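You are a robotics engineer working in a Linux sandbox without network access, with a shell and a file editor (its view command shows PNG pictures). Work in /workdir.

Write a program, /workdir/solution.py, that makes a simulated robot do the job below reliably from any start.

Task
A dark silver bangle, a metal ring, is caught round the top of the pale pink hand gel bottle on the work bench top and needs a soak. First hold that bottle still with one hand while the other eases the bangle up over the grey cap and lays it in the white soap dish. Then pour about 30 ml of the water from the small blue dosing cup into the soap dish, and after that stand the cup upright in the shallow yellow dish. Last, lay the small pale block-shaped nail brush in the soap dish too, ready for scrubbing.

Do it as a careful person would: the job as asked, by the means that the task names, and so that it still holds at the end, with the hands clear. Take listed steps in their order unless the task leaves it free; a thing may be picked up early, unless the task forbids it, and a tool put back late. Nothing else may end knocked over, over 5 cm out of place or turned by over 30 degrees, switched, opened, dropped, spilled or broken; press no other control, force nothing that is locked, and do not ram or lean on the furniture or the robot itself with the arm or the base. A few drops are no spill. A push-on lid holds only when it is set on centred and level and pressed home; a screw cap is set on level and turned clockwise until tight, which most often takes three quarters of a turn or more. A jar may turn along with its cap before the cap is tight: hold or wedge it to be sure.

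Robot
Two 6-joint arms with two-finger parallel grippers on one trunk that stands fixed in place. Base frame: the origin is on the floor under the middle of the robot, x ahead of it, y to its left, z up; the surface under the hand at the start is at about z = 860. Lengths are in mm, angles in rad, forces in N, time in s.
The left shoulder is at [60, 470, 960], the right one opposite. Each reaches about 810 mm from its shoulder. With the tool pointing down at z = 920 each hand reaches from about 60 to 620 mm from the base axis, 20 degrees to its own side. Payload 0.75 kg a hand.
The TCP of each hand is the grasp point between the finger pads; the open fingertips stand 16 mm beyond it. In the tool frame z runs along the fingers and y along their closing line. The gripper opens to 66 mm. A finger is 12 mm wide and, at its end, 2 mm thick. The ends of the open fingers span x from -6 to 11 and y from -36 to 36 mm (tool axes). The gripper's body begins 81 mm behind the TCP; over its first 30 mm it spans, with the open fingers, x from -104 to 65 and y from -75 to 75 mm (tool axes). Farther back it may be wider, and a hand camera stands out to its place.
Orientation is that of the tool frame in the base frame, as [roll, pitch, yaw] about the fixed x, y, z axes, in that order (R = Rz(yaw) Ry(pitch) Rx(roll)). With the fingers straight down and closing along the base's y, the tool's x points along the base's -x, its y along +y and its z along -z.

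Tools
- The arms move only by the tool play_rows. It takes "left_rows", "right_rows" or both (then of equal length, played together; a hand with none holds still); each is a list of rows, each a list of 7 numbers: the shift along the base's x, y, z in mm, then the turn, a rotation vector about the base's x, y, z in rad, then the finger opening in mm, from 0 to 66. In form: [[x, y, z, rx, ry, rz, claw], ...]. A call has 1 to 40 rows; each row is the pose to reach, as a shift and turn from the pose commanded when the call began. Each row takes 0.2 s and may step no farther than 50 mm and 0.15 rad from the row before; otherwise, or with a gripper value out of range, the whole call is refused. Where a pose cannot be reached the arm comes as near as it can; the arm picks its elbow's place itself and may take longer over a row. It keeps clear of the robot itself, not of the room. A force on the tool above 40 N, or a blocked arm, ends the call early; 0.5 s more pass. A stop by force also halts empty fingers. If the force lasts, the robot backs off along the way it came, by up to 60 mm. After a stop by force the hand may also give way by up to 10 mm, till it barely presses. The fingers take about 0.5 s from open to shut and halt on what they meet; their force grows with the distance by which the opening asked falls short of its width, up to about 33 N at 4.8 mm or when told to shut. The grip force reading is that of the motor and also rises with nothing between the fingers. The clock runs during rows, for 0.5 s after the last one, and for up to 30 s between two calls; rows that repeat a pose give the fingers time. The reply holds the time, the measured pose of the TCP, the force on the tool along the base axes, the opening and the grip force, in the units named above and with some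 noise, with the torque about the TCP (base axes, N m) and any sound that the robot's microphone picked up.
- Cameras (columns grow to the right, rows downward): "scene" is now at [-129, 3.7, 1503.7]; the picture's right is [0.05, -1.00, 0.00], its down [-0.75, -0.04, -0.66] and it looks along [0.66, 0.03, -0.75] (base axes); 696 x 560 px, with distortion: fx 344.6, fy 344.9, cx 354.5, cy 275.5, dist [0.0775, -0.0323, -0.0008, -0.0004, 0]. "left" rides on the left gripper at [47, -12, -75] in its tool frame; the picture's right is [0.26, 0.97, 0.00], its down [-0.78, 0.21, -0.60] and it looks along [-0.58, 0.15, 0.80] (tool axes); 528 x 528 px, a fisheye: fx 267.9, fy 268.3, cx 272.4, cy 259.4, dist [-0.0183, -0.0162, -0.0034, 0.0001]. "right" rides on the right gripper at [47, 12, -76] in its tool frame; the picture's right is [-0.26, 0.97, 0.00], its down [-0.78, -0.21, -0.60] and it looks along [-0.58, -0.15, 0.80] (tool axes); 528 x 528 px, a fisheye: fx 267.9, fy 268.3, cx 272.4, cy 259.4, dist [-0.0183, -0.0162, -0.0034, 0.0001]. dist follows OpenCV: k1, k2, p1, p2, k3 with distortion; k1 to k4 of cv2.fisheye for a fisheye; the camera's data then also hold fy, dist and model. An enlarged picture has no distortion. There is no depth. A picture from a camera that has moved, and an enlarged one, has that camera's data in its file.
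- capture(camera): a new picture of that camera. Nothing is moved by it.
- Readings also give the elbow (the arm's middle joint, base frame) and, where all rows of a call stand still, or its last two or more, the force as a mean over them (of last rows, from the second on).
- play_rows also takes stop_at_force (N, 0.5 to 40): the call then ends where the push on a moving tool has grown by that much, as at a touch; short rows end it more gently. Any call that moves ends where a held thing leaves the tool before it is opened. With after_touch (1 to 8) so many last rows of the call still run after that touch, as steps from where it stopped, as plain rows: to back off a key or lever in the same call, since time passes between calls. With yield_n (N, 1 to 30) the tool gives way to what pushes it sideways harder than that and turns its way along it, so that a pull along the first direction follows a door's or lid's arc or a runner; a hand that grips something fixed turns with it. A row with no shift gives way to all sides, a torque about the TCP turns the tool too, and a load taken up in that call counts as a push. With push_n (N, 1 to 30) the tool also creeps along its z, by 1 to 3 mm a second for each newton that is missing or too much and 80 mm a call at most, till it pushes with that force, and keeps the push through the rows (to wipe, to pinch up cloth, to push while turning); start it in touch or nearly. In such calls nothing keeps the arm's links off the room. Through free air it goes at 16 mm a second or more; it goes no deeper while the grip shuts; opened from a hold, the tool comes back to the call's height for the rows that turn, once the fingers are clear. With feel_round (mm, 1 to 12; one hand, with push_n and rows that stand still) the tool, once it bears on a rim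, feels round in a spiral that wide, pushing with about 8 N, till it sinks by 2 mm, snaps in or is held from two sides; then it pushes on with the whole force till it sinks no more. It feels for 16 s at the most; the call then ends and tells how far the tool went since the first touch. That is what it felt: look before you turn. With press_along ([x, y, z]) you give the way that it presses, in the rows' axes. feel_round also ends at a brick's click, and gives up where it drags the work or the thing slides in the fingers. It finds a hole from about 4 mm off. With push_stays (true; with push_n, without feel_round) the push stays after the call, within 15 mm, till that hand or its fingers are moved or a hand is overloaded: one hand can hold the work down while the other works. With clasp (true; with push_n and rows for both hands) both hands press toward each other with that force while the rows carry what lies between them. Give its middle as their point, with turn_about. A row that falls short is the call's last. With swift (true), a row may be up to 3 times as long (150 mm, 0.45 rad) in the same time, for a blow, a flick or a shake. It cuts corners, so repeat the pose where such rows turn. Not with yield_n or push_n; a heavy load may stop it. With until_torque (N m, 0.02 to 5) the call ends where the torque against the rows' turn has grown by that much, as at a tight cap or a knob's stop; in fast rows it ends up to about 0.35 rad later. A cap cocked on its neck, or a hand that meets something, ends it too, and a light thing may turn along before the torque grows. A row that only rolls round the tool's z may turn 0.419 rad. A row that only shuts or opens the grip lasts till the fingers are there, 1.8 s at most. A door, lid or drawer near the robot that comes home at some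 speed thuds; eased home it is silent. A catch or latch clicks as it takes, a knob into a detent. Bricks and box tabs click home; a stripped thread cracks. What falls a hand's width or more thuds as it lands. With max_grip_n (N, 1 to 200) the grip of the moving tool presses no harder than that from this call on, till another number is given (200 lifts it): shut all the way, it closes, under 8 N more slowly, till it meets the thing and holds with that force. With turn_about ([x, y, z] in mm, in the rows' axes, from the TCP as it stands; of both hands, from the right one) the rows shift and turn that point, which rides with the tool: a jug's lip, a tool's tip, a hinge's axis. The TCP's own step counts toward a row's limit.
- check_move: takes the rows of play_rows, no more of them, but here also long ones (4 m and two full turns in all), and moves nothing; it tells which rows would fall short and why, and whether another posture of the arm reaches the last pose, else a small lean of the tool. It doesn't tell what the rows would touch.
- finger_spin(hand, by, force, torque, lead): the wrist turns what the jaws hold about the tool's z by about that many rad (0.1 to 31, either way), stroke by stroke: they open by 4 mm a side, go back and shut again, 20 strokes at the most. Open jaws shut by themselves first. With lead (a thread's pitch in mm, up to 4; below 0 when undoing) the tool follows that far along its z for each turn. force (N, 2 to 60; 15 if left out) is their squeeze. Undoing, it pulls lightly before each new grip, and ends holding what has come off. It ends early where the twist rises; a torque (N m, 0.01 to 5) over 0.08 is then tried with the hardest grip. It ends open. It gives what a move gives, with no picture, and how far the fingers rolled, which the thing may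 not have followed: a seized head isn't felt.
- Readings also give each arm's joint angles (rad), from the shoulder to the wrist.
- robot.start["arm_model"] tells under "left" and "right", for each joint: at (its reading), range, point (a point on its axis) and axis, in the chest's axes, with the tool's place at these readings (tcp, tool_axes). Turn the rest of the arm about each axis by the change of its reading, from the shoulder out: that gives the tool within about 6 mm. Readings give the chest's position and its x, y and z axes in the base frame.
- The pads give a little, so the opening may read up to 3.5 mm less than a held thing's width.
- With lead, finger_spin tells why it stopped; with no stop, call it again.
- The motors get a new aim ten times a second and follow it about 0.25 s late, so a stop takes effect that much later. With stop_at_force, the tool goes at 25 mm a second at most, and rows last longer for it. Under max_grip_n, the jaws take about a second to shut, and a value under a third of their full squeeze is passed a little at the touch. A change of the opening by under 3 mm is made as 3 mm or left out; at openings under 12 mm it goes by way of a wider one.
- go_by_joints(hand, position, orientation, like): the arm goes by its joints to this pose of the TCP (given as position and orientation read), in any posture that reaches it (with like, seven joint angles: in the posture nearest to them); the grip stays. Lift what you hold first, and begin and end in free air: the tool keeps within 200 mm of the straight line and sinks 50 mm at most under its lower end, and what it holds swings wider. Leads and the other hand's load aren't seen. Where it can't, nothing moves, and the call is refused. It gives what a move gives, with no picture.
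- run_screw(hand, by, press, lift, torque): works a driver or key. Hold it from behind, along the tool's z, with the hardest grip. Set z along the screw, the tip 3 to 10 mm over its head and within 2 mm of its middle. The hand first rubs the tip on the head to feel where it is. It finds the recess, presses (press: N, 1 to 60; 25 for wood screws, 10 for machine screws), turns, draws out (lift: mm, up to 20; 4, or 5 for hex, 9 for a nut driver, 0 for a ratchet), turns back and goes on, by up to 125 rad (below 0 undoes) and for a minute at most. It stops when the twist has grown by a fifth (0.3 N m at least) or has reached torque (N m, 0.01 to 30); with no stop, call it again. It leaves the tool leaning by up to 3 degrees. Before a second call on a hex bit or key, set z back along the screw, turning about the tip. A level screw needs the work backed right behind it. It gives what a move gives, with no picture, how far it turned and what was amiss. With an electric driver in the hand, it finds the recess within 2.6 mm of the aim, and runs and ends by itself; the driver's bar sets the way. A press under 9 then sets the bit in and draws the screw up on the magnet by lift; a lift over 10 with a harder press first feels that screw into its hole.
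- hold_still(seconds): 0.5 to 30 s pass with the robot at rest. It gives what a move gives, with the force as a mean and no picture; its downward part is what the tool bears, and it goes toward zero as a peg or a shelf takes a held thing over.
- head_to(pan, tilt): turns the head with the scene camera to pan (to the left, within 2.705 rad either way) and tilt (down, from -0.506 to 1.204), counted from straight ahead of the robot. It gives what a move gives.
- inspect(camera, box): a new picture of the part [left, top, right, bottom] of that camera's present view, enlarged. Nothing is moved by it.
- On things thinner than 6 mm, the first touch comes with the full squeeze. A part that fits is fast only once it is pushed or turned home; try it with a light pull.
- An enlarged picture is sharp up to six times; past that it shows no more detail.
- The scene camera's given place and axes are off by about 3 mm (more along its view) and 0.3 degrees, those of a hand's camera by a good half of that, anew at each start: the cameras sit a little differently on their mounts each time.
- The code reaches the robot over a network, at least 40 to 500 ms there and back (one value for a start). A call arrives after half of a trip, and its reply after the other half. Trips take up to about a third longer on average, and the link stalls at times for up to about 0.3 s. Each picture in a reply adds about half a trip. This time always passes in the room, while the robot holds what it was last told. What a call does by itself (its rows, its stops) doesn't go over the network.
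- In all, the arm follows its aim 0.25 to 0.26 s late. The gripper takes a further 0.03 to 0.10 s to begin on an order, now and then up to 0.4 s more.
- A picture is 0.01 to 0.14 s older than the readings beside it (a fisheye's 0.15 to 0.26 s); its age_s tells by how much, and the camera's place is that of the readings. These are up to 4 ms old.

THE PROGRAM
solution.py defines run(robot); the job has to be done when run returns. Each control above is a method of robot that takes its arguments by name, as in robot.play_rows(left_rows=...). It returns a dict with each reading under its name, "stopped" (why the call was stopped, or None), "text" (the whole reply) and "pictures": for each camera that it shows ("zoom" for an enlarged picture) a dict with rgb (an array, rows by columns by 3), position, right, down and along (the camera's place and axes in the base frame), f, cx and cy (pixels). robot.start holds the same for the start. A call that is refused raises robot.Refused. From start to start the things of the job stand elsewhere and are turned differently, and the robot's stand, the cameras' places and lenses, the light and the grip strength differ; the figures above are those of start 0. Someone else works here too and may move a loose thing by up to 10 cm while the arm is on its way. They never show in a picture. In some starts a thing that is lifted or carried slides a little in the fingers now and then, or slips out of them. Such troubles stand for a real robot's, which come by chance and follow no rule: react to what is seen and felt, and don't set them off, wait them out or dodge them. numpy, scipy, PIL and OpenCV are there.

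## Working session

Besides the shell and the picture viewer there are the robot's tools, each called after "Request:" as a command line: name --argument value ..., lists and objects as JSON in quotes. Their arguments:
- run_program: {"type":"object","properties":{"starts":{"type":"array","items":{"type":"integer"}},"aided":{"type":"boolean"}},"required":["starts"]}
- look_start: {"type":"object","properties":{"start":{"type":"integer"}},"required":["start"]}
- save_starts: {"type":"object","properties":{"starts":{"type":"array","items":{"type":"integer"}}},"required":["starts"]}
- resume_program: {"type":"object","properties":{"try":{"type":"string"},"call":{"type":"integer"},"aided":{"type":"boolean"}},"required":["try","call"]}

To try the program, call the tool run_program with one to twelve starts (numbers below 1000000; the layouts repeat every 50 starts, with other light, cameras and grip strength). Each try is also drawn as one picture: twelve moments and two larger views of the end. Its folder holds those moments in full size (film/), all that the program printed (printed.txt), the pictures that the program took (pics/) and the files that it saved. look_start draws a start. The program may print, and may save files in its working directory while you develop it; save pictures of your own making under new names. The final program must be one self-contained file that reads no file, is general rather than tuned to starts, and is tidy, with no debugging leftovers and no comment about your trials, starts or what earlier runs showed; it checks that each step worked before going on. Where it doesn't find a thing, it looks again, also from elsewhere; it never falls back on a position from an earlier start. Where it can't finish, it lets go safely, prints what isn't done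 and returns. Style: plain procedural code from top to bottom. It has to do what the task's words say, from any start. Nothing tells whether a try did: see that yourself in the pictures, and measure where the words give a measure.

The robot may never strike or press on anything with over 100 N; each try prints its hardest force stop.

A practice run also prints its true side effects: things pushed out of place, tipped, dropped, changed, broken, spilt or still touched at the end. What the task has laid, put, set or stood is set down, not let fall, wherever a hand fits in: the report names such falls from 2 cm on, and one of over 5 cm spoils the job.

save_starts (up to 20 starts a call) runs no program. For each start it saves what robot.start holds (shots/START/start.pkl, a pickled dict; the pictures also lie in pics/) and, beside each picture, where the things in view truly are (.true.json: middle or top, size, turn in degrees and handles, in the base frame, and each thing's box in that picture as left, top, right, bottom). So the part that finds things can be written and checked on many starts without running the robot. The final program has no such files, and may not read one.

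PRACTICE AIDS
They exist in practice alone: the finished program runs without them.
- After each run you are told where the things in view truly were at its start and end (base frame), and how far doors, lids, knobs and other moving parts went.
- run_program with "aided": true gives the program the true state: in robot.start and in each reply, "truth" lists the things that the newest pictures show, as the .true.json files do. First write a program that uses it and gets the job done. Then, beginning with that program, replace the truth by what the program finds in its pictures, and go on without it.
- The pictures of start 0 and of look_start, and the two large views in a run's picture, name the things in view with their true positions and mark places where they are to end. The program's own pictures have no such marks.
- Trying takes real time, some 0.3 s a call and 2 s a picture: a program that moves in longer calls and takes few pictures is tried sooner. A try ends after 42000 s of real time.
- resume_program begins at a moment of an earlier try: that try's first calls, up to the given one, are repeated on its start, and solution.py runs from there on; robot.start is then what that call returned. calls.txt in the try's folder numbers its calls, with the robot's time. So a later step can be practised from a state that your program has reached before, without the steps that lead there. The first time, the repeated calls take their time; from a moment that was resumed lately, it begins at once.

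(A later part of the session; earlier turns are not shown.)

Request:
run_program --starts '[451,453,469,458,360,376,454,373,377,459,465,467]' --aided true

```text
start 451: the program ran to its end; ended at 286 s after 140 calls; force stops 0; side effects: none; picture: runs/024_start451/film.png
truly, at the start (base frame, mm): hand gel bottle middle [490.0, -150.0, 926.0], turned 90.0 degrees; silver bangle middle [490.0, -150.0, 955.0], turned 90.0 degrees; soap dish top [490.0, 20.0, 865.0], turned 90.0 degrees; dosing cup middle [465.0, 212.0, 888.0], turned -172.0 degrees; soap dish middle [490.0, 20.0, 883.0], turned 90.0 degrees; coin dish top [366.0, 61.0, 863.0], turned 174.0 degrees; nail brush middle [348.0, -123.0, 866.0], turned 25.0 degrees; coin dish middle [366.0, 61.0, 870.0], turned 174.0 degrees; soda cup middle [620.0, -740.0, 900.0], turned 90.0 degrees; travel pot middle [610.0, -645.0, 892.0], turned 90.0 degrees; hand gel bottle cap middle [490.0, -150.0, 988.0], turned 90.0 degrees; refill pot middle [630.0, -560.0, 900.0], turned 90.0 degrees; measuring jug middle [650.0, 100.0, 932.0], turned -170.0 degrees; kitchen scale middle [655.0, -920.0, 869.0], turned 0.0 degrees
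truly, at the end (base frame, mm): hand gel bottle middle [493.0, -148.0, 927.0], turned 89.0 degrees; soap dish top [490.0, 20.0, 865.0], turned 90.0 degrees; dosing cup middle [366.0, 63.0, 892.0], turned 129.0 degrees; soap dish middle [490.0, 20.0, 883.0], turned 90.0 degrees; coin dish top [366.0, 61.0, 863.0], turned 174.0 degrees; nail brush middle [487.0, 16.0, 877.0], turned 56.0 degrees; hand gel bottle cap middle [493.0, -148.0, 989.0], turned 89.0 degrees; alarm test button middle [653.0, -412.0, 937.0], slid to -0.0 (shut 0.0, open 3.0); refill pot middle [630.0, -560.0, 900.0], turned 90.0 degrees
truly, parts that move: alarm test button slides from 0 (shut) to 3 (open) mm: -0 at the start, -0 to -0 on the way, -0 at the end; alarm battery cover turns from 0 (shut) to 165 (open) degrees: 165 at the start, 165 to 165 on the way, 165 at the end; dental drawer slides from 0 (shut) to 350 (open) mm: 0 at the start, 0 to 0 on the way, 0 at the end; tester contact slides from 0 (shut) to 2 (open) mm: -0 at the start, -0 to -0 on the way, -0 at the end; ultrasonic start button slides from 0 (shut) to 3 (open) mm: -0 at the start, -0 to -0 on the way, -0 at the end; pegs drawer slides from 0 (shut) to 350 (open) mm: 0 at the start, 0 to 0 on the way, 0 at the end; ultrasonic cleaner lid turns from 0 (shut) to 105 (open) degrees: -0 at the start, -0 to -0 on the way, -0 at the end
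0 INJECT ('hold', 14, 0)
142 Setback: the cup has slid in the fingers
283 Done, with 29 ml poured.

start 453: the program ran to its end; ended at 379 s after 152 calls; force stops 0; side effects: none; picture: runs/024_start453/film.png
truly, at the start (base frame, mm): hand gel bottle middle [490.0, -150.0, 926.0], turned 90.0 degrees; silver bangle middle [490.0, -150.0, 955.0], turned 90.0 degrees; soap dish top [490.0, 20.0, 865.0], turned 90.0 degrees; dosing cup middle [520.0, 252.0, 888.0], turned 25.0 degrees; soap dish middle [490.0, 20.0, 883.0], turned 90.0 degrees; coin dish top [377.0, 95.0, 863.0], turned -71.0 degrees; nail brush middle [392.0, -164.0, 866.0], turned 80.0 degrees; hand gel bottle cap middle [490.0, -150.0, 988.0], turned 90.0 degrees; coin dish middle [377.0, 95.0, 870.0], turned -71.0 degrees; rechargeable battery middle [620.0, -120.0, 885.0], turned 90.0 degrees; measuring jug middle [650.0, 100.0, 932.0], turned -170.0 degrees; rechargeable battery middle [600.0, -270.0, 885.0], turned 90.0 degrees; rechargeable battery middle [620.0, -220.0, 885.0], turned 90.0 degrees; folded glasses middle [610.0, 290.0, 881.0], turned -98.0 degrees
truly, at the end (base frame, mm): hand gel bottle middle [492.0, -149.0, 927.0], turned 90.0 degrees; silver bangle middle [490.0, 19.0, 872.0], turned 80.0 degrees; soap dish top [490.0, 20.0, 865.0], turned 90.0 degrees; dosing cup middle [376.0, 97.0, 892.0], turned -51.0 degrees; soap dish middle [490.0, 20.0, 883.0], turned 90.0 degrees; coin dish top [376.0, 97.0, 863.0], turned -71.0 degrees; nail brush middle [490.0, 17.0, 883.0], turned 51.0 degrees; hand gel bottle cap middle [492.0, -149.0, 989.0], turned 90.0 degrees; alarm test button middle [653.0, -412.0, 937.0], slid to -0.0 (shut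 0.0, open 3.0); refill pot middle [630.0, -560.0, 900.0], turned 90.0 degrees; folded glasses middle [610.0, 290.0, 881.0], turned -98.0 degrees; travel pot middle [610.0, -645.0, 892.0], turned 90.0 degrees
truly, parts that move: alarm test button slides from 0 (shut) to 3 (open) mm: -0 at the start, -0 to -0 on the way, -0 at the end; alarm battery cover turns from 0 (shut) to 165 (open) degrees: 165 at the start, 165 to 165 on the way, 165 at the end; tester probe arm turns from 0 (shut) to 105 (open) degrees: 100 at the start, 100 to 100 on the way, 100 at the end; dental drawer slides from 0 (shut) to 350 (open) mm: 0 at the start, 0 to 0 on the way, 0 at the end; ultrasonic start button slides from 0 (shut) to 3 (open) mm: -0 at the start, -0 to -0 on the way, -0 at the end; ultrasonic cleaner lid turns from 0 (shut) to 105 (open) degrees: -0 at the start, -0 to -0 on the way, -0 at the end; pegs drawer slides from 0 (shut) to 350 (open) mm: 0 at the start, 0 to 0 on the way, 0 at the end
0 INJECT ('hold', 14, 0)
175 Setback: the cup has slid in the fingers
373 Done, with 29 ml poured.

start 469: the program ran to its end; ended at 263 s after 120 calls; force stops 0; side effects: none; picture: runs/024_start469/film.png
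truly, at the start (base frame, mm): hand gel bottle middle [490.0, -200.0, 926.0], turned 90.0 degrees; silver bangle middle [490.0, -200.0, 955.0], turned 90.0 degrees; soap dish top [482.0, -67.0, 865.0], turned 77.0 degrees; dosing cup middle [463.0, 220.0, 888.0], turned 145.0 degrees; soap dish middle [482.0, -67.0, 883.0], turned 77.0 degrees; coin dish top [413.0, 96.0, 863.0], turned 128.0 degrees; nail brush middle [318.0, -175.0, 866.0], turned -2.0 degrees; hand gel bottle cap middle [490.0, -200.0, 988.0], turned 90.0 degrees; coin dish middle [413.0, 96.0, 870.0], turned 128.0 degrees; rechargeable battery middle [600.0, -220.0, 885.0], turned 90.0 degrees; rechargeable battery middle [620.0, -170.0, 885.0], turned 90.0 degrees; rechargeable battery middle [600.0, -320.0, 885.0], turned 90.0 degrees; rechargeable battery middle [620.0, -270.0, 885.0], turned 90.0 degrees; rechargeable battery middle [620.0, -370.0, 885.0], turned 90.0 degrees; folded glasses middle [610.0, 240.0, 881.0], turned -98.0 degrees; measuring jug middle [650.0, 50.0, 932.0], turned -170.0 degrees
truly, at the end (base frame, mm): hand gel bottle middle [492.0, -200.0, 927.0], turned 90.0 degrees; silver bangle middle [482.0, -67.0, 872.0], turned 51.0 degrees; soap dish top [482.0, -67.0, 865.0], turned 77.0 degrees; dosing cup middle [411.0, 95.0, 892.0], turned 131.0 degrees; soap dish middle [482.0, -67.0, 883.0], turned 77.0 degrees; coin dish top [413.0, 96.0, 863.0], turned 128.0 degrees; nail brush middle [480.0, -73.0, 883.0], turned -30.0 degrees; hand gel bottle cap middle [492.0, -200.0, 989.0], turned 90.0 degrees; alarm test button middle [653.0, -462.0, 937.0], slid to -0.0 (shut 0.0, open 3.0); rechargeable battery middle [620.0, -370.0, 885.0], turned 90.0 degrees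; rechargeable battery middle [600.0, -320.0, 885.0], turned 90.0 degrees; carbon monoxide alarm middle [651.0, -481.0, 899.0], turned -100.0 degrees; refill pot middle [630.0, -610.0, 900.0], turned 90.0 degrees
truly, parts that move: alarm test button slides from 0 (shut) to 3 (open) mm: -0 at the start, -0 to -0 on the way, -0 at the end; alarm battery cover turns from 0 (shut) to 165 (open) degrees: 165 at the start, 165 to 165 on the way, 165 at the end; dental drawer slides from 0 (shut) to 350 (open) mm: 0 at the start, 0 to 0 on the way, 0 at the end; alarm battery contact slides from 0 (shut) to 2 (open) mm: -0 at the start, -0 to -0 on the way, -0 at the end; ultrasonic start button slides from 0 (shut) to 3 (open) mm: -0 at the start, -0 to -0 on the way, -0 at the end; pegs drawer slides from 0 (shut) to 350 (open) mm: 0 at the start, 0 to 0 on the way, 0 at the end; ultrasonic cleaner lid turns from 0 (shut) to 105 (open) degrees: -0 at the start, -0 to -0 on the way, -0 at the end
0 INJECT ('hold', 10, 18)
258 Done, with 30 ml poured.

start 458: the program ran to its end; ended at 270 s after 119 calls; force stops 0; side effects: none; picture: runs/024_start458/film.png
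truly, at the start (base frame, mm): hand gel bottle middle [490.0, -100.0, 926.0], turned 90.0 degrees; silver bangle middle [490.0, -100.0, 955.0], turned 90.0 degrees; soap dish top [529.0, 8.0, 865.0], turned -10.0 degrees; dosing cup middle [519.0, 335.0, 888.0], turned -68.0 degrees; soap dish middle [529.0, 8.0, 883.0], turned -10.0 degrees; coin dish top [398.0, 213.0, 863.0], turned -82.0 degrees; nail brush middle [420.0, -123.0, 866.0], turned 36.0 degrees; coin dish middle [398.0, 213.0, 870.0], turned -82.0 degrees; hand gel bottle cap middle [490.0, -100.0, 988.0], turned 90.0 degrees; soda cup middle [620.0, -690.0, 900.0], turned 90.0 degrees; travel pot middle [610.0, -595.0, 892.0], turned 90.0 degrees; refill pot middle [630.0, -510.0, 900.0], turned 90.0 degrees; kitchen scale middle [655.0, -870.0, 869.0], turned 0.0 degrees; measuring jug middle [650.0, 150.0, 932.0], turned -170.0 degrees
truly, at the end (base frame, mm): hand gel bottle middle [494.0, -100.0, 927.0], turned 89.0 degrees; silver bangle middle [530.0, 7.0, 872.0], turned 125.0 degrees; soap dish top [529.0, 8.0, 865.0], turned -11.0 degrees; dosing cup middle [398.0, 212.0, 892.0], turned -138.0 degrees; soap dish middle [529.0, 8.0, 883.0], turned -11.0 degrees; coin dish top [398.0, 213.0, 863.0], turned -82.0 degrees; nail brush middle [535.0, 9.0, 876.0], turned -5.0 degrees; coin dish middle [398.0, 213.0, 870.0], turned -82.0 degrees; refill pot middle [630.0, -510.0, 900.0], turned 90.0 degrees; travel pot middle [610.0, -595.0, 892.0], turned 90.0 degrees; folded glasses middle [610.0, 340.0, 881.0], turned -98.0 degrees; alarm test button middle [653.0, -362.0, 937.0], slid to -0.0 (shut 0.0, open 3.0)
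truly, parts that move: alarm test button slides from 0 (shut) to 3 (open) mm: -0 at the start, -0 to -0 on the way, -0 at the end; dental drawer slides from 0 (shut) to 350 (open) mm: 0 at the start, 0 to 0 on the way, 0 at the end; tester contact slides from 0 (shut) to 2 (open) mm: -0 at the start, -0 to -0 on the way, -0 at the end; ultrasonic start button slides from 0 (shut) to 3 (open) mm: -0 at the start, -0 to -0 on the way, -0 at the end; ultrasonic cleaner lid turns from 0 (shut) to 105 (open) degrees: -0 at the start, -0 to -0 on the way, -0 at the end; pegs drawer slides from 0 (shut) to 350 (open) mm: 0 at the start, 0 to 0 on the way, 0 at the end
0 INJECT ('hold', 6, 19)
265 Done, with 30 ml poured.

start 360: the program ran to its end; ended at 247 s after 113 calls; force stops 0; side effects: none; picture: runs/024_start360/film.png
truly, at the start (base frame, mm): hand gel bottle middle [490.0, -100.0, 926.0], turned 90.0 degrees; silver bangle middle [490.0, -100.0, 955.0], turned 90.0 degrees; soap dish top [461.0, 65.0, 865.0], turned -2.0 degrees; dosing cup middle [509.0, 310.0, 888.0], turned 44.0 degrees; soap dish middle [461.0, 65.0, 883.0], turned -2.0 degrees; coin dish top [344.0, 238.0, 863.0], turned -180.0 degrees; nail brush middle [334.0, -137.0, 866.0], turned -106.0 degrees; coin dish middle [344.0, 238.0, 870.0], turned -180.0 degrees; soda cup middle [620.0, -690.0, 900.0], turned 90.0 degrees; hand gel bottle cap middle [490.0, -100.0, 988.0], turned 90.0 degrees; travel pot middle [610.0, -595.0, 892.0], turned 90.0 degrees; refill pot middle [630.0, -510.0, 900.0], turned 90.0 degrees; measuring jug middle [650.0, 150.0, 932.0], turned -170.0 degrees; folded glasses middle [610.0, 340.0, 881.0], turned -98.0 degrees; kitchen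 scale middle [655.0, -870.0, 869.0], turned 0.0 degrees
truly, at the end (base frame, mm): hand gel bottle middle [491.0, -98.0, 927.0], turned 90.0 degrees; silver bangle middle [460.0, 66.0, 872.0], turned 118.0 degrees; soap dish top [461.0, 65.0, 865.0], turned -2.0 degrees; dosing cup middle [343.0, 240.0, 892.0], turned 14.0 degrees; soap dish middle [461.0, 65.0, 883.0], turned -2.0 degrees; coin dish top [344.0, 238.0, 863.0], turned -180.0 degrees; nail brush middle [457.0, 65.0, 883.0], turned -92.0 degrees; coin dish middle [344.0, 238.0, 870.0], turned -180.0 degrees; refill pot middle [630.0, -510.0, 900.0], turned 90.0 degrees; travel pot middle [610.0, -595.0, 892.0], turned 90.0 degrees; alarm test button middle [653.0, -362.0, 937.0], slid to -0.0 (shut 0.0, open 3.0); folded glasses middle [610.0, 340.0, 881.0], turned -98.0 degrees
truly, parts that move: alarm test button slides from 0 (shut) to 3 (open) mm: -0 at the start, -0 to -0 on the way, -0 at the end; alarm battery cover turns from 0 (shut) to 165 (open) degrees: 165 at the start, 165 to 165 on the way, 165 at the end; dental drawer slides from 0 (shut) to 350 (open) mm: 0 at the start, 0 to 0 on the way, 0 at the end; tester contact slides from 0 (shut) to 2 (open) mm: -0 at the start, -0 to -0 on the way, -0 at the end; ultrasonic start button slides from 0 (shut) to 3 (open) mm: -0 at the start, -0 to -0 on the way, -0 at the end; ultrasonic cleaner lid turns from 0 (shut) to 105 (open) degrees: -0 at the start, -0 to -0 on the way, -0 at the end; pegs drawer slides from 0 (shut) to 350 (open) mm: 0 at the start, 0 to 0 on the way, 0 at the end
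0 INJECT ('hold', 9, 11)
245 Done, with 31 ml poured.

start 376: the program ran to its end; ended at 276 s after 118 calls; force stops 0; side effects: none; picture: runs/024_start376/film.png
truly, at the start (base frame, mm): hand gel bottle middle [490.0, -100.0, 926.0], turned 90.0 degrees; silver bangle middle [490.0, -100.0, 955.0], turned 90.0 degrees; soap dish top [483.0, 49.0, 865.0], turned -1.0 degrees; dosing cup middle [436.0, 265.0, 888.0], turned -179.0 degrees; soap dish middle [483.0, 49.0, 883.0], turned -1.0 degrees; coin dish top [367.0, 155.0, 863.0], turned -87.0 degrees; nail brush middle [339.0, -115.0, 866.0], turned -50.0 degrees; coin dish middle [367.0, 155.0, 870.0], turned -87.0 degrees; hand gel bottle cap middle [490.0, -100.0, 988.0], turned 90.0 degrees; soda cup middle [620.0, -690.0, 900.0], turned 90.0 degrees; travel pot middle [610.0, -595.0, 892.0], turned 90.0 degrees; measuring jug middle [650.0, 150.0, 932.0], turned -170.0 degrees; folded glasses middle [610.0, 340.0, 881.0], turned -98.0 degrees; refill pot middle [630.0, -510.0, 900.0], turned 90.0 degrees; kitchen scale middle [655.0, -870.0, 869.0], turned 0.0 degrees; rechargeable battery middle [620.0, -70.0, 885.0], turned 90.0 degrees
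truly, at the end (base frame, mm): hand gel bottle middle [492.0, -99.0, 927.0], turned 90.0 degrees; silver bangle middle [482.0, 50.0, 872.0], turned 131.0 degrees; soap dish top [481.0, 49.0, 865.0], turned -2.0 degrees; dosing cup middle [367.0, 157.0, 892.0], turned 166.0 degrees; soap dish middle [481.0, 49.0, 883.0], turned -2.0 degrees; coin dish top [367.0, 155.0, 863.0], turned -87.0 degrees; nail brush middle [480.0, 49.0, 883.0], turned -46.0 degrees; refill pot middle [630.0, -510.0, 900.0], turned 90.0 degrees; travel pot middle [610.0, -595.0, 892.0], turned 90.0 degrees; alarm test button middle [653.0, -362.0, 937.0], slid to -0.0 (shut 0.0, open 3.0); folded glasses middle [610.0, 340.0, 881.0], turned -98.0 degrees
truly, parts that move: alarm test button slides from 0 (shut) to 3 (open) mm: -0 at the start, -0 to -0 on the way, -0 at the end; dental drawer slides from 0 (shut) to 350 (open) mm: 0 at the start, 0 to 0 on the way, 0 at the end; ultrasonic start button slides from 0 (shut) to 3 (open) mm: -0 at the start, -0 to -0 on the way, -0 at the end; pegs drawer slides from 0 (shut) to 350 (open) mm: 0 at the start, 0 to 0 on the way, 0 at the end
0 INJECT ('hold', 10, 12)
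270 Done, with 31 ml poured.

start 454: the program ran to its end; ended at 426 s after 181 calls; force stops 0; side effects: none; picture: runs/024_start454/film.png
truly, at the start (base frame, mm): hand gel bottle middle [440.0, -200.0, 926.0], turned 90.0 degrees; silver bangle middle [440.0, -200.0, 955.0], turned 90.0 degrees; soap dish top [440.0, -30.0, 865.0], turned 90.0 degrees; dosing cup middle [469.0, 185.0, 888.0], turned 66.0 degrees; soap dish middle [440.0, -30.0, 883.0], turned 90.0 degrees; coin dish top [307.0, 199.0, 863.0], turned 36.0 degrees; nail brush middle [309.0, -47.0, 866.0], turned 28.0 degrees; hand gel bottle cap middle [440.0, -200.0, 988.0], turned 90.0 degrees; coin dish middle [307.0, 199.0, 870.0], turned 36.0 degrees; measuring jug middle [600.0, 50.0, 932.0], turned -170.0 degrees; folded glasses middle [560.0, 240.0, 881.0], turned -98.0 degrees; rechargeable battery middle [550.0, -220.0, 885.0], turned 90.0 degrees; rechargeable battery middle [570.0, -170.0, 885.0], turned 90.0 degrees; rechargeable battery middle [570.0, -270.0, 885.0], turned 90.0 degrees; rechargeable battery middle [550.0, -320.0, 885.0], turned 90.0 degrees
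truly, at the end (base frame, mm): hand gel bottle middle [444.0, -200.0, 927.0], turned 90.0 degrees; silver bangle middle [440.0, -30.0, 872.0], turned 77.0 degrees; soap dish top [440.0, -30.0, 865.0], turned 90.0 degrees; dosing cup middle [306.0, 198.0, 892.0], turned 44.0 degrees; soap dish middle [440.0, -30.0, 883.0], turned 90.0 degrees; coin dish top [307.0, 199.0, 863.0], turned 36.0 degrees; nail brush middle [439.0, -27.0, 883.0], turned 32.0 degrees; hand gel bottle cap middle [444.0, -200.0, 989.0], turned 90.0 degrees; alarm test button middle [603.0, -462.0, 937.0], slid to -0.0 (shut 0.0, open 3.0); coin dish middle [307.0, 199.0, 870.0], turned 36.0 degrees; rechargeable battery middle [570.0, -370.0, 885.0], turned 90.0 degrees; carbon monoxide alarm middle [601.0, -481.0, 899.0], turned -100.0 degrees; refill pot middle [580.0, -610.0, 900.0], turned 90.0 degrees; rechargeable battery middle [550.0, -320.0, 885.0], turned 90.0 degrees; alarm battery cover middle [657.0, -539.0, 965.0], turned to 165.0 degrees (shut 0.0, open 165.0); travel pot middle [560.0, -695.0, 892.0], turned 90.0 degrees
truly, parts that move: alarm test button slides from 0 (shut) to 3 (open) mm: -0 at the start, -0 to -0 on the way, -0 at the end; alarm battery cover turns from 0 (shut) to 165 (open) degrees: 165 at the start, 165 to 165 on the way, 165 at the end; dental drawer slides from 0 (shut) to 350 (open) mm: 0 at the start, 0 to 0 on the way, 0 at the end; ultrasonic start button slides from 0 (shut) to 3 (open) mm: -0 at the start, -0 to -0 on the way, -0 at the end; pegs drawer slides from 0 (shut) to 350 (open) mm: 0 at the start, 0 to 0 on the way, 0 at the end; ultrasonic cleaner lid turns from 0 (shut) to 105 (open) degrees: -0 at the start, -0 to -0 on the way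, -0 at the end
0 INJECT ('second',)
186 Setback: injected slide
314 Setback: the right hand does not see the brush where it was
354 Setback: the right hand does not see the brush where it was
420 Done, with 29 ml poured.

start 373: the program ran to its end; ended at 322 s after 146 calls; force stops 0; side effects: none; picture: runs/024_start373/film.png
truly, at the start (base frame, mm): hand gel bottle middle [440.0, -200.0, 926.0], turned 90.0 degrees; silver bangle middle [440.0, -200.0, 955.0], turned 90.0 degrees; soap dish top [513.0, -86.0, 865.0], turned 2.0 degrees; dosing cup middle [422.0, 126.0, 888.0], turned -85.0 degrees; soap dish middle [513.0, -86.0, 883.0], turned 2.0 degrees; coin dish top [318.0, 112.0, 863.0], turned -92.0 degrees; nail brush middle [350.0, -101.0, 866.0], turned 88.0 degrees; hand gel bottle cap middle [440.0, -200.0, 988.0], turned 90.0 degrees; coin dish middle [318.0, 112.0, 870.0], turned -92.0 degrees; rechargeable battery middle [550.0, -220.0, 885.0], turned 90.0 degrees; measuring jug middle [600.0, 50.0, 932.0], turned -170.0 degrees; rechargeable battery middle [570.0, -170.0, 885.0], turned 90.0 degrees; folded glasses middle [560.0, 240.0, 881.0], turned -98.0 degrees; rechargeable battery middle [570.0, -270.0, 885.0], turned 90.0 degrees; rechargeable battery middle [550.0, -320.0, 885.0], turned 90.0 degrees
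truly, at the end (base frame, mm): hand gel bottle middle [443.0, -201.0, 927.0], turned 90.0 degrees; silver bangle middle [515.0, -84.0, 872.0], turned 165.0 degrees; soap dish top [513.0, -86.0, 865.0], turned 2.0 degrees; dosing cup middle [318.0, 113.0, 892.0], turned -102.0 degrees; soap dish middle [513.0, -86.0, 883.0], turned 2.0 degrees; coin dish top [318.0, 112.0, 863.0], turned -92.0 degrees; nail brush middle [514.0, -89.0, 876.0], turned 104.0 degrees; hand gel bottle cap middle [443.0, -201.0, 989.0], turned 90.0 degrees; alarm test button middle [603.0, -462.0, 937.0], slid to -0.0 (shut 0.0, open 3.0); rechargeable battery middle [570.0, -370.0, 885.0], turned 90.0 degrees; carbon monoxide alarm middle [602.0, -480.0, 899.0], turned -100.0 degrees; rechargeable battery middle [550.0, -320.0, 885.0], turned 90.0 degrees; refill pot middle [580.0, -610.0, 900.0], turned 90.0 degrees; alarm battery cover middle [657.0, -538.0, 965.0], turned to 165.0 degrees (shut 0.0, open 165.0); travel pot middle [560.0, -695.0, 892.0], turned 90.0 degrees; folded glasses middle [560.0, 240.0, 881.0], turned -98.0 degrees
truly, parts that move: alarm test button slides from 0 (shut) to 3 (open) mm: -0 at the start, -0 to -0 on the way, -0 at the end; alarm battery cover turns from 0 (shut) to 165 (open) degrees: 165 at the start, 165 to 165 on the way, 165 at the end; dental drawer slides from 0 (shut) to 350 (open) mm: 0 at the start, 0 to 0 on the way, 0 at the end; tester contact slides from 0 (shut) to 2 (open) mm: -0 at the start, -0 to -0 on the way, -0 at the end; ultrasonic start button slides from 0 (shut) to 3 (open) mm: -0 at the start, -0 to -0 on the way, -0 at the end; steriliser button slides from 0 (shut) to 3 (open) mm: -0 at the start, -0 to -0 on the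 way, -0 at the end; pegs drawer slides from 0 (shut) to 350 (open) mm: 0 at the start, 0 to 0 on the way, 0 at the end
0 INJECT ('second',)
164 Setback: injected slide
319 Done, with 30 ml poured.

start 377: the program ran to its end; ended at 229 s after 84 calls; force stops 0; side effects: none; picture: runs/024_start377/film.png
truly, at the start (base frame, mm): hand gel bottle middle [390.0, -100.0, 926.0], turned 90.0 degrees; silver bangle middle [390.0, -100.0, 955.0], turned 90.0 degrees; soap dish top [458.0, 6.0, 865.0], turned -11.0 degrees; dosing cup middle [410.0, 304.0, 888.0], turned 57.0 degrees; soap dish middle [458.0, 6.0, 883.0], turned -11.0 degrees; coin dish top [241.0, 178.0, 863.0], turned -162.0 degrees; nail brush middle [309.0, 58.0, 866.0], turned -74.0 degrees; hand gel bottle cap middle [390.0, -100.0, 988.0], turned 90.0 degrees; coin dish middle [241.0, 178.0, 870.0], turned -162.0 degrees; rechargeable battery middle [500.0, -120.0, 885.0], turned 90.0 degrees; rechargeable battery middle [520.0, -70.0, 885.0], turned 90.0 degrees; rechargeable battery middle [520.0, -170.0, 885.0], turned 90.0 degrees; rechargeable battery middle [500.0, -220.0, 885.0], turned 90.0 degrees; measuring jug middle [550.0, 150.0, 932.0], turned -170.0 degrees; rechargeable battery middle [520.0, -270.0, 885.0], turned 90.0 degrees; folded glasses middle [510.0, 340.0, 881.0], turned -98.0 degrees
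truly, at the end (base frame, mm): hand gel bottle middle [391.0, -99.0, 927.0], turned 90.0 degrees; silver bangle middle [459.0, 8.0, 872.0], turned 97.0 degrees; soap dish top [457.0, 7.0, 865.0], turned -11.0 degrees; dosing cup middle [407.0, 308.0, 888.0], turned 58.0 degrees; soap dish middle [457.0, 7.0, 883.0], turned -11.0 degrees; coin dish top [241.0, 178.0, 863.0], turned -162.0 degrees; nail brush middle [309.0, 58.0, 866.0], turned -74.0 degrees; refill pot middle [530.0, -510.0, 900.0], turned 90.0 degrees; alarm test button middle [553.0, -362.0, 937.0], slid to -0.0 (shut 0.0, open 3.0); travel pot middle [510.0, -595.0, 892.0], turned 90.0 degrees; folded glasses middle [510.0, 340.0, 881.0], turned -98.0 degrees; alarm battery cover middle [607.0, -438.0, 965.0], turned to 165.0 degrees (shut 0.0, open 165.0); carbon monoxide alarm middle [552.0, -380.0, 899.0], turned -100.0 degrees; soda cup middle [520.0, -690.0, 900.0], turned 90.0 degrees; rechargeable battery middle [520.0, -270.0, 885.0], turned 90.0 degrees; coin dish middle [241.0, 178.0, 870.0], turned -162.0 degrees
truly, parts that move: alarm test button slides from 0 (shut) to 3 (open) mm: -0 at the start, -0 to -0 on the way, -0 at the end; alarm battery cover turns from 0 (shut) to 165 (open) degrees: 165 at the start, 165 to 165 on the way, 165 at the end; dental drawer slides from 0 (shut) to 350 (open) mm: 0 at the start, 0 to 0 on the way, 0 at the end; ultrasonic start button slides from 0 (shut) to 3 (open) mm: -0 at the start, -0 to -0 on the way, -0 at the end; pegs drawer slides from 0 (shut) to 350 (open) mm: 0 at the start, 0 to 0 on the way, 0 at the end; steriliser button slides from 0 (shut) to 3 (open) mm: -0 at the start, -0 to -0 on the way, -0 at the end
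0 INJECT ('stuck', 'cup')
149 Setback: injected
164 Setback: injected
179 Setback: injected
193 Setback: injected
207 Setback: injected
228 Not done: pouring the water; standing the cup in the yellow dish; laying the brush in the soap dish

start 459: the program ran to its end; ended at 317 s after 136 calls; force stops 0; side effects: none; picture: runs/024_start459/film.png
truly, at the start (base frame, mm): hand gel bottle middle [440.0, -200.0, 926.0], turned 90.0 degrees; silver bangle middle [440.0, -200.0, 955.0], turned 90.0 degrees; soap dish top [424.0, -61.0, 865.0], turned -95.0 degrees; dosing cup middle [431.0, 178.0, 888.0], turned 113.0 degrees; soap dish middle [424.0, -61.0, 883.0], turned -95.0 degrees; coin dish top [321.0, 123.0, 863.0], turned 16.0 degrees; nail brush middle [310.0, -103.0, 866.0], turned -34.0 degrees; hand gel bottle cap middle [440.0, -200.0, 988.0], turned 90.0 degrees; coin dish middle [321.0, 123.0, 870.0], turned 16.0 degrees; rechargeable battery middle [570.0, -170.0, 885.0], turned 90.0 degrees; rechargeable battery middle [570.0, -270.0, 885.0], turned 90.0 degrees; rechargeable battery middle [550.0, -320.0, 885.0], turned 90.0 degrees; measuring jug middle [600.0, 50.0, 932.0], turned -170.0 degrees; folded glasses middle [560.0, 240.0, 881.0], turned -98.0 degrees; rechargeable battery middle [570.0, -370.0, 885.0], turned 90.0 degrees; comb middle [660.0, -150.0, 862.0], turned -92.0 degrees
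truly, at the end (base frame, mm): hand gel bottle middle [442.0, -200.0, 927.0], turned 90.0 degrees; silver bangle middle [426.0, -59.0, 872.0], turned 100.0 degrees; soap dish top [424.0, -61.0, 865.0], turned -95.0 degrees; dosing cup middle [319.0, 125.0, 892.0], turned 98.0 degrees; soap dish middle [424.0, -61.0, 883.0], turned -95.0 degrees; coin dish top [321.0, 123.0, 863.0], turned 16.0 degrees; nail brush middle [307.0, -104.0, 866.0], turned -173.0 degrees; hand gel bottle cap middle [442.0, -200.0, 989.0], turned 90.0 degrees; alarm test button middle [603.0, -462.0, 937.0], slid to -0.0 (shut 0.0, open 3.0); rechargeable battery middle [570.0, -370.0, 885.0], turned 90.0 degrees; carbon monoxide alarm middle [601.0, -481.0, 899.0], turned -100.0 degrees; rechargeable battery middle [550.0, -320.0, 885.0], turned 90.0 degrees; refill pot middle [580.0, -610.0, 900.0], turned 90.0 degrees; alarm battery cover middle [657.0, -539.0, 965.0], turned to 165.0 degrees (shut 0.0, open 165.0); travel pot middle [560.0, -695.0, 892.0], turned 90.0 degrees; folded glasses middle [560.0, 240.0, 881.0], turned -98.0 degrees
truly, parts that move: alarm test button slides from 0 (shut) to 3 (open) mm: -0 at the start, -0 to -0 on the way, -0 at the end; alarm battery cover turns from 0 (shut) to 165 (open) degrees: 165 at the start, 165 to 165 on the way, 165 at the end; dental drawer slides from 0 (shut) to 350 (open) mm: 0 at the start, 0 to 0 on the way, 0 at the end; ultrasonic start button slides from 0 (shut) to 3 (open) mm: -0 at the start, -0 to -0 on the way, -0 at the end; pegs drawer slides from 0 (shut) to 350 (open) mm: 0 at the start, 0 to 0 on the way, 0 at the end; tester probe arm turns from 0 (shut) to 105 (open) degrees: 100 at the start, 100 to 100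 on the way, 100 at the end
0 INJECT ('stuck', 'brush')
244 Setback: injected
260 Setback: injected
271 Setback: injected
285 Setback: injected
298 Setback: injected
317 Not done: laying the brush in the soap dish

start 465: the program ran to its end; ended at 311 s after 144 calls; force stops 0; side effects: none; picture: runs/024_start465/film.png
truly, at the start (base frame, mm): hand gel bottle middle [440.0, -200.0, 926.0], turned 90.0 degrees; silver bangle middle [440.0, -200.0, 955.0], turned 90.0 degrees; soap dish top [440.0, -30.0, 865.0], turned 90.0 degrees; dosing cup middle [454.0, 223.0, 888.0], turned -149.0 degrees; soap dish middle [440.0, -30.0, 883.0], turned 90.0 degrees; coin dish top [306.0, 5.0, 863.0], turned -148.0 degrees; nail brush middle [301.0, -163.0, 866.0], turned -90.0 degrees; hand gel bottle cap middle [440.0, -200.0, 988.0], turned 90.0 degrees; coin dish middle [306.0, 5.0, 870.0], turned -148.0 degrees; rechargeable battery middle [550.0, -220.0, 885.0], turned 90.0 degrees; measuring jug middle [600.0, 50.0, 932.0], turned -170.0 degrees; rechargeable battery middle [570.0, -170.0, 885.0], turned 90.0 degrees; rechargeable battery middle [550.0, -320.0, 885.0], turned 90.0 degrees; rechargeable battery middle [570.0, -270.0, 885.0], turned 90.0 degrees; folded glasses middle [560.0, 240.0, 881.0], turned -98.0 degrees; rechargeable battery middle [570.0, -370.0, 885.0], turned 90.0 degrees
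truly, at the end (base frame, mm): hand gel bottle middle [443.0, -199.0, 927.0], turned 90.0 degrees; silver bangle middle [440.0, -31.0, 872.0], turned 94.0 degrees; soap dish top [440.0, -30.0, 865.0], turned 90.0 degrees; dosing cup middle [304.0, 5.0, 892.0], turned 143.0 degrees; soap dish middle [440.0, -30.0, 883.0], turned 90.0 degrees; coin dish top [306.0, 5.0, 863.0], turned -148.0 degrees; nail brush middle [440.0, -32.0, 883.0], turned -54.0 degrees; hand gel bottle cap middle [443.0, -199.0, 989.0], turned 90.0 degrees; alarm test button middle [603.0, -462.0, 937.0], slid to -0.0 (shut 0.0, open 3.0); rechargeable battery middle [570.0, -370.0, 885.0], turned 90.0 degrees; carbon monoxide alarm middle [601.0, -481.0, 899.0], turned -100.0 degrees; rechargeable battery middle [550.0, -320.0, 885.0], turned 90.0 degrees; refill pot middle [580.0, -610.0, 900.0], turned 90.0 degrees; alarm battery cover middle [657.0, -539.0, 965.0], turned to 165.0 degrees (shut 0.0, open 165.0); travel pot middle [560.0, -695.0, 892.0], turned 90.0 degrees; rechargeable battery middle [570.0, -270.0, 885.0], turned 90.0 degrees
truly, parts that move: alarm battery cover turns from 0 (shut) to 165 (open) degrees: 165 at the start, 165 to 165 on the way, 165 at the end; alarm test button slides from 0 (shut) to 3 (open) mm: -0 at the start, -0 to -0 on the way, -0 at the end; dental drawer slides from 0 (shut) to 350 (open) mm: 0 at the start, 0 to 0 on the way, 0 at the end; ultrasonic start button slides from 0 (shut) to 3 (open) mm: -0 at the start, -0 to -0 on the way, -0 at the end; pegs drawer slides from 0 (shut) to 350 (open) mm: 0 at the start, 0 to 0 on the way, 0 at the end; ultrasonic cleaner lid turns from 0 (shut) to 105 (open) degrees: -0 at the start, -0 to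 -0 on the way, -0 at the end
0 INJECT ('second',)
161 Setback: injected slide
309 Done, with 31 ml poured.

start 467: the program ran to its end; ended at 417 s after 164 calls; force stops 0; side effects: none; picture: runs/024_start467/film.png
truly, at the start (base frame, mm): hand gel bottle middle [440.0, -150.0, 926.0], turned 90.0 degrees; silver bangle middle [440.0, -150.0, 955.0], turned 90.0 degrees; soap dish top [435.0, -17.0, 865.0], turned -91.0 degrees; dosing cup middle [456.0, 197.0, 888.0], turned 26.0 degrees; soap dish middle [435.0, -17.0, 883.0], turned -91.0 degrees; coin dish top [322.0, 81.0, 863.0], turned -98.0 degrees; nail brush middle [337.0, -113.0, 866.0], turned -26.0 degrees; hand gel bottle cap middle [440.0, -150.0, 988.0], turned 90.0 degrees; coin dish middle [322.0, 81.0, 870.0], turned -98.0 degrees; rechargeable battery middle [550.0, -170.0, 885.0], turned 90.0 degrees; rechargeable battery middle [550.0, -270.0, 885.0], turned 90.0 degrees; rechargeable battery middle [570.0, -220.0, 885.0], turned 90.0 degrees; rechargeable battery middle [570.0, -120.0, 885.0], turned 90.0 degrees; rechargeable battery middle [570.0, -320.0, 885.0], turned 90.0 degrees; measuring jug middle [600.0, 100.0, 932.0], turned -170.0 degrees; folded glasses middle [560.0, 290.0, 881.0], turned -98.0 degrees
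truly, at the end (base frame, mm): hand gel bottle middle [442.0, -149.0, 927.0], turned 90.0 degrees; silver bangle middle [435.0, -17.0, 872.0], turned 77.0 degrees; soap dish top [435.0, -17.0, 865.0], turned -91.0 degrees; dosing cup middle [322.0, 80.0, 892.0], turned -36.0 degrees; soap dish middle [435.0, -17.0, 883.0], turned -91.0 degrees; coin dish top [322.0, 81.0, 863.0], turned -98.0 degrees; nail brush middle [434.0, -17.0, 883.0], turned -8.0 degrees; alarm test button middle [603.0, -412.0, 937.0], slid to -0.0 (shut 0.0, open 3.0); refill pot middle [580.0, -560.0, 900.0], turned 90.0 degrees; hand gel bottle cap middle [442.0, -149.0, 989.0], turned 90.0 degrees; carbon monoxide alarm middle [601.0, -431.0, 899.0], turned -100.0 degrees; alarm battery cover middle [657.0, -489.0, 965.0], turned to 165.0 degrees (shut 0.0, open 165.0); travel pot middle [560.0, -645.0, 892.0], turned 90.0 degrees; folded glasses middle [560.0, 290.0, 881.0], turned -98.0 degrees; rechargeable battery middle [570.0, -320.0, 885.0], turned 90.0 degrees; rechargeable battery middle [550.0, -270.0, 885.0], turned 90.0 degrees
truly, parts that move: alarm battery cover turns from 0 (shut) to 165 (open) degrees: 165 at the start, 165 to 165 on the way, 165 at the end; alarm test button slides from 0 (shut) to 3 (open) mm: -0 at the start, -0 to -0 on the way, -0 at the end; dental drawer slides from 0 (shut) to 350 (open) mm: 0 at the start, 0 to 0 on the way, 0 at the end; tester contact slides from 0 (shut) to 2 (open) mm: -0 at the start, -0 to -0 on the way, -0 at the end; alarm battery contact slides from 0 (shut) to 2 (open) mm: -0 at the start, -0 to -0 on the way, -0 at the end; ultrasonic start button slides from 0 (shut) to 3 (open) mm: -0 at the start, -0 to -0 on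 the way, -0 at the end; pegs drawer slides from 0 (shut) to 350 (open) mm: 0 at the start, 0 to 0 on the way, 0 at the end; ultrasonic cleaner lid turns from 0 (shut) to 105 (open) degrees: -0 at the start, -0 to -0 on the way, -0 at the end
0 INJECT ('drop', 'cup', 'take_cup', 0.3)
238 Setback: the cup has slid in the fingers
413 Done, with 31 ml poured.
```

```bash
cd /workdir; grep -H "CUPHOLD\|WATER\|PRINT\|INJECT\|TEXT" runs/024_*/log.txt | sed 's/runs.024_start//; s/.log.txt//' | cut -c1-110
```

```text
360:  0.0 #0 PRINT INJECT ('hold', 9, 11)
360: 96.5 #51 WATER 44.4 tilt 0.0
360:123.2 #61 CUPHOLD h 47.2 lean 40.0
360:136.8 #66 CUPHOLD h 44.6 lean 36.9
360:166.9 #74 WATER 13.6 tilt 19.9
360:244.6 #113 PRINT Done, with 31 ml poured.
373:  0.0 #0 PRINT INJECT ('second',)
373:103.5 #53 WATER 44.4 tilt 0.0
373:132.3 #63 CUPHOLD h 37.0 lean 58.1
373:145.7 #68 CUPHOLD h 32.8 lean 49.6
373:164.3 #76 PRINT Setback: injected slide
373:196.9 #95 CUPHOLD h 36.3 lean 55.9
373:210.9 #100 CUPHOLD h 36.3 lean 55.9
373:236.9 #107 WATER 14.8 tilt 24.2
373:318.9 #146 PRINT Done, with 30 ml poured.
376:  0.0 #0 PRINT INJECT ('hold', 10, 12)
376:108.8 #54 WATER 44.1 tilt 0.0
376:142.2 #64 CUPHOLD h 48.3 lean 39.8
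376:155.8 #69 CUPHOLD h 48.3 lean 39.8
376:185.8 #77 WATER 13.3 tilt 20.8
376:269.8 #118 PRINT Done, with 31 ml poured.
377:  0.0 #0 PRINT INJECT ('stuck', 'cup')
377:107.6 #51 WATER 44.3 tilt 0.0
377:138.7 #61 CUPHOLD h 38.8 lean 51.5
377:148.8 #63 PRINT Setback: injected
377:163.8 #66 PRINT Setback: injected
377:178.7 #69 PRINT Setback: injected
377:193.2 #72 PRINT Setback: injected
377:207.3 #75 PRINT Setback: injected
377:228.5 #84 PRINT Not done: pouring the water; standing the cup in the yellow dish; laying the brush in the 
451:  0.0 #0 PRINT INJECT ('hold', 14, 0)
451:101.4 #54 WATER 44.1 tilt 0.0
451:127.8 #64 CUPHOLD h 51.7 lean 53.2
451:141.6 #72 PRINT Setback: the cup has slid in the fingers
451:170.4 #90 CUPHOLD h 36.4 lean 52.8
451:183.4 #95 CUPHOLD h 36.4 lean 52.8
451:209.6 #102 WATER 14.8 tilt 20.0
451:283.1 #140 PRINT Done, with 29 ml poured.
453:  0.0 #0 PRINT INJECT ('hold', 14, 0)
453:120.5 #54 WATER 44.1 tilt 0.0
453:158.7 #64 CUPHOLD h 52.4 lean 51.9
453:175.4 #72 PRINT Setback: the cup has slid in the fingers
453:218.3 #93 CUPHOLD h 35.2 lean 53.6
453:233.9 #98 CUPHOLD h 35.2 lean 53.6
453:263.0 #105 WATER 14.8 tilt 22.7
453:372.8 #152 PRINT Done, with 29 ml poured.
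454:  0.0 #0 PRINT INJECT ('second',)
454:117.3 #58 WATER 44.1 tilt 0.0
454:152.9 #68 CUPHOLD h 37.3 lean 53.7
454:166.6 #73 CUPHOLD h 37.5 lean 54.4
454:185.9 #81 PRINT Setback: injected slide
454:221.5 #100 CUPHOLD h 37.1 lean 54.3
454:235.6 #105 CUPHOLD h 37.1 lean 54.3
454:263.1 #112 WATER 15.0 tilt 20.5
454:314.4 #133 PRINT Setback: the right hand does not see the brush where it was
454:353.6 #147 PRINT Setback: the right hand does not see the brush where it was
454:420.4 #181 PRINT Done, with 29 ml poured.
458:  0.0 #0 PRINT INJECT ('hold', 6, 19)
458:104.0 #55 WATER 44.4 tilt 0.0
458:133.2 #65 CUPHOLD h 42.5 lean 38.2
458:147.6 #70 CUPHOLD h 42.5 lean 38.2
458:178.1 #78 WATER 14.6 tilt 20.0
458:264.9 #119 PRINT Done, with 30 ml poured.
459:  0.0 #0 PRINT INJECT ('stuck', 'brush')
459:113.9 #56 WATER 44.4 tilt 0.0
459:143.4 #66 CUPHOLD h 36.2 lean 53.9
459:157.4 #71 CUPHOLD h 36.2 lean 53.9
459:183.0 #78 WATER 14.7 tilt 20.8
459:244.1 #104 PRINT Setback: injected
459:259.7 #110 PRINT Setback: injected
459:271.4 #115 PRINT Setback: injected
459:285.3 #121 PRINT Setback: injected
459:298.2 #127 PRINT Setback: injected
459:317.4 #136 PRINT Not done: laying the brush in the soap dish
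465:  0.0 #0 PRINT INJECT ('second',)
465:102.5 #53 WATER 44.1 tilt 0.0
465:129.7 #63 CUPHOLD h 36.9 lean 53.6
465:142.5 #68 CUPHOLD h 36.9 lean 53.6
465:161.4 #76 PRINT Setback: injected slide
465:191.9 #94 CUPHOLD h 36.3 lean 53.8
465:205.6 #99 CUPHOLD h 36.3 lean 53.8
465:232.2 #106 WATER 13.3 tilt 20.0
465:308.6 #144 PRINT Done, with 31 ml poured.
467:  0.0 #0 PRINT INJECT ('drop', 'cup', 'take_cup', 0.3)
467:115.1 #54 WATER 44.4 tilt 0.0
467:151.5 #63 INJECT drop cup at [456.1 199.6  43.8]
467:159.2 #69 CUPHOLD h 46.4 lean 53.7
467:173.3 #74 CUPHOLD h 46.4 lean 53.7
467:201.0 #81 WATER 19.8 tilt 26.3
467:217.7 #85 CUPHOLD h 35.0 lean 34.5
467:238.2 #93 PRINT Setback: the cup has slid in the fingers
467:275.1 #111 CUPHOLD h 36.1 lean 54.1
467:290.7 #116 CUPHOLD h 32.9 lean 53.6
467:317.9 #123 WATER 13.1 tilt 21.3
467:412.7 #164 PRINT Done, with 31 ml poured.
469:  0.0 #0 PRINT INJECT ('hold', 10, 18)
469: 99.9 #53 WATER 44.1 tilt 0.0
469:127.7 #63 CUPHOLD h 46.6 lean 39.0
469:141.5 #68 CUPHOLD h 46.6 lean 39.0
469:170.1 #76 WATER 14.6 tilt 21.1
469:258.3 #120 PRINT Done, with 30 ml poured.
```

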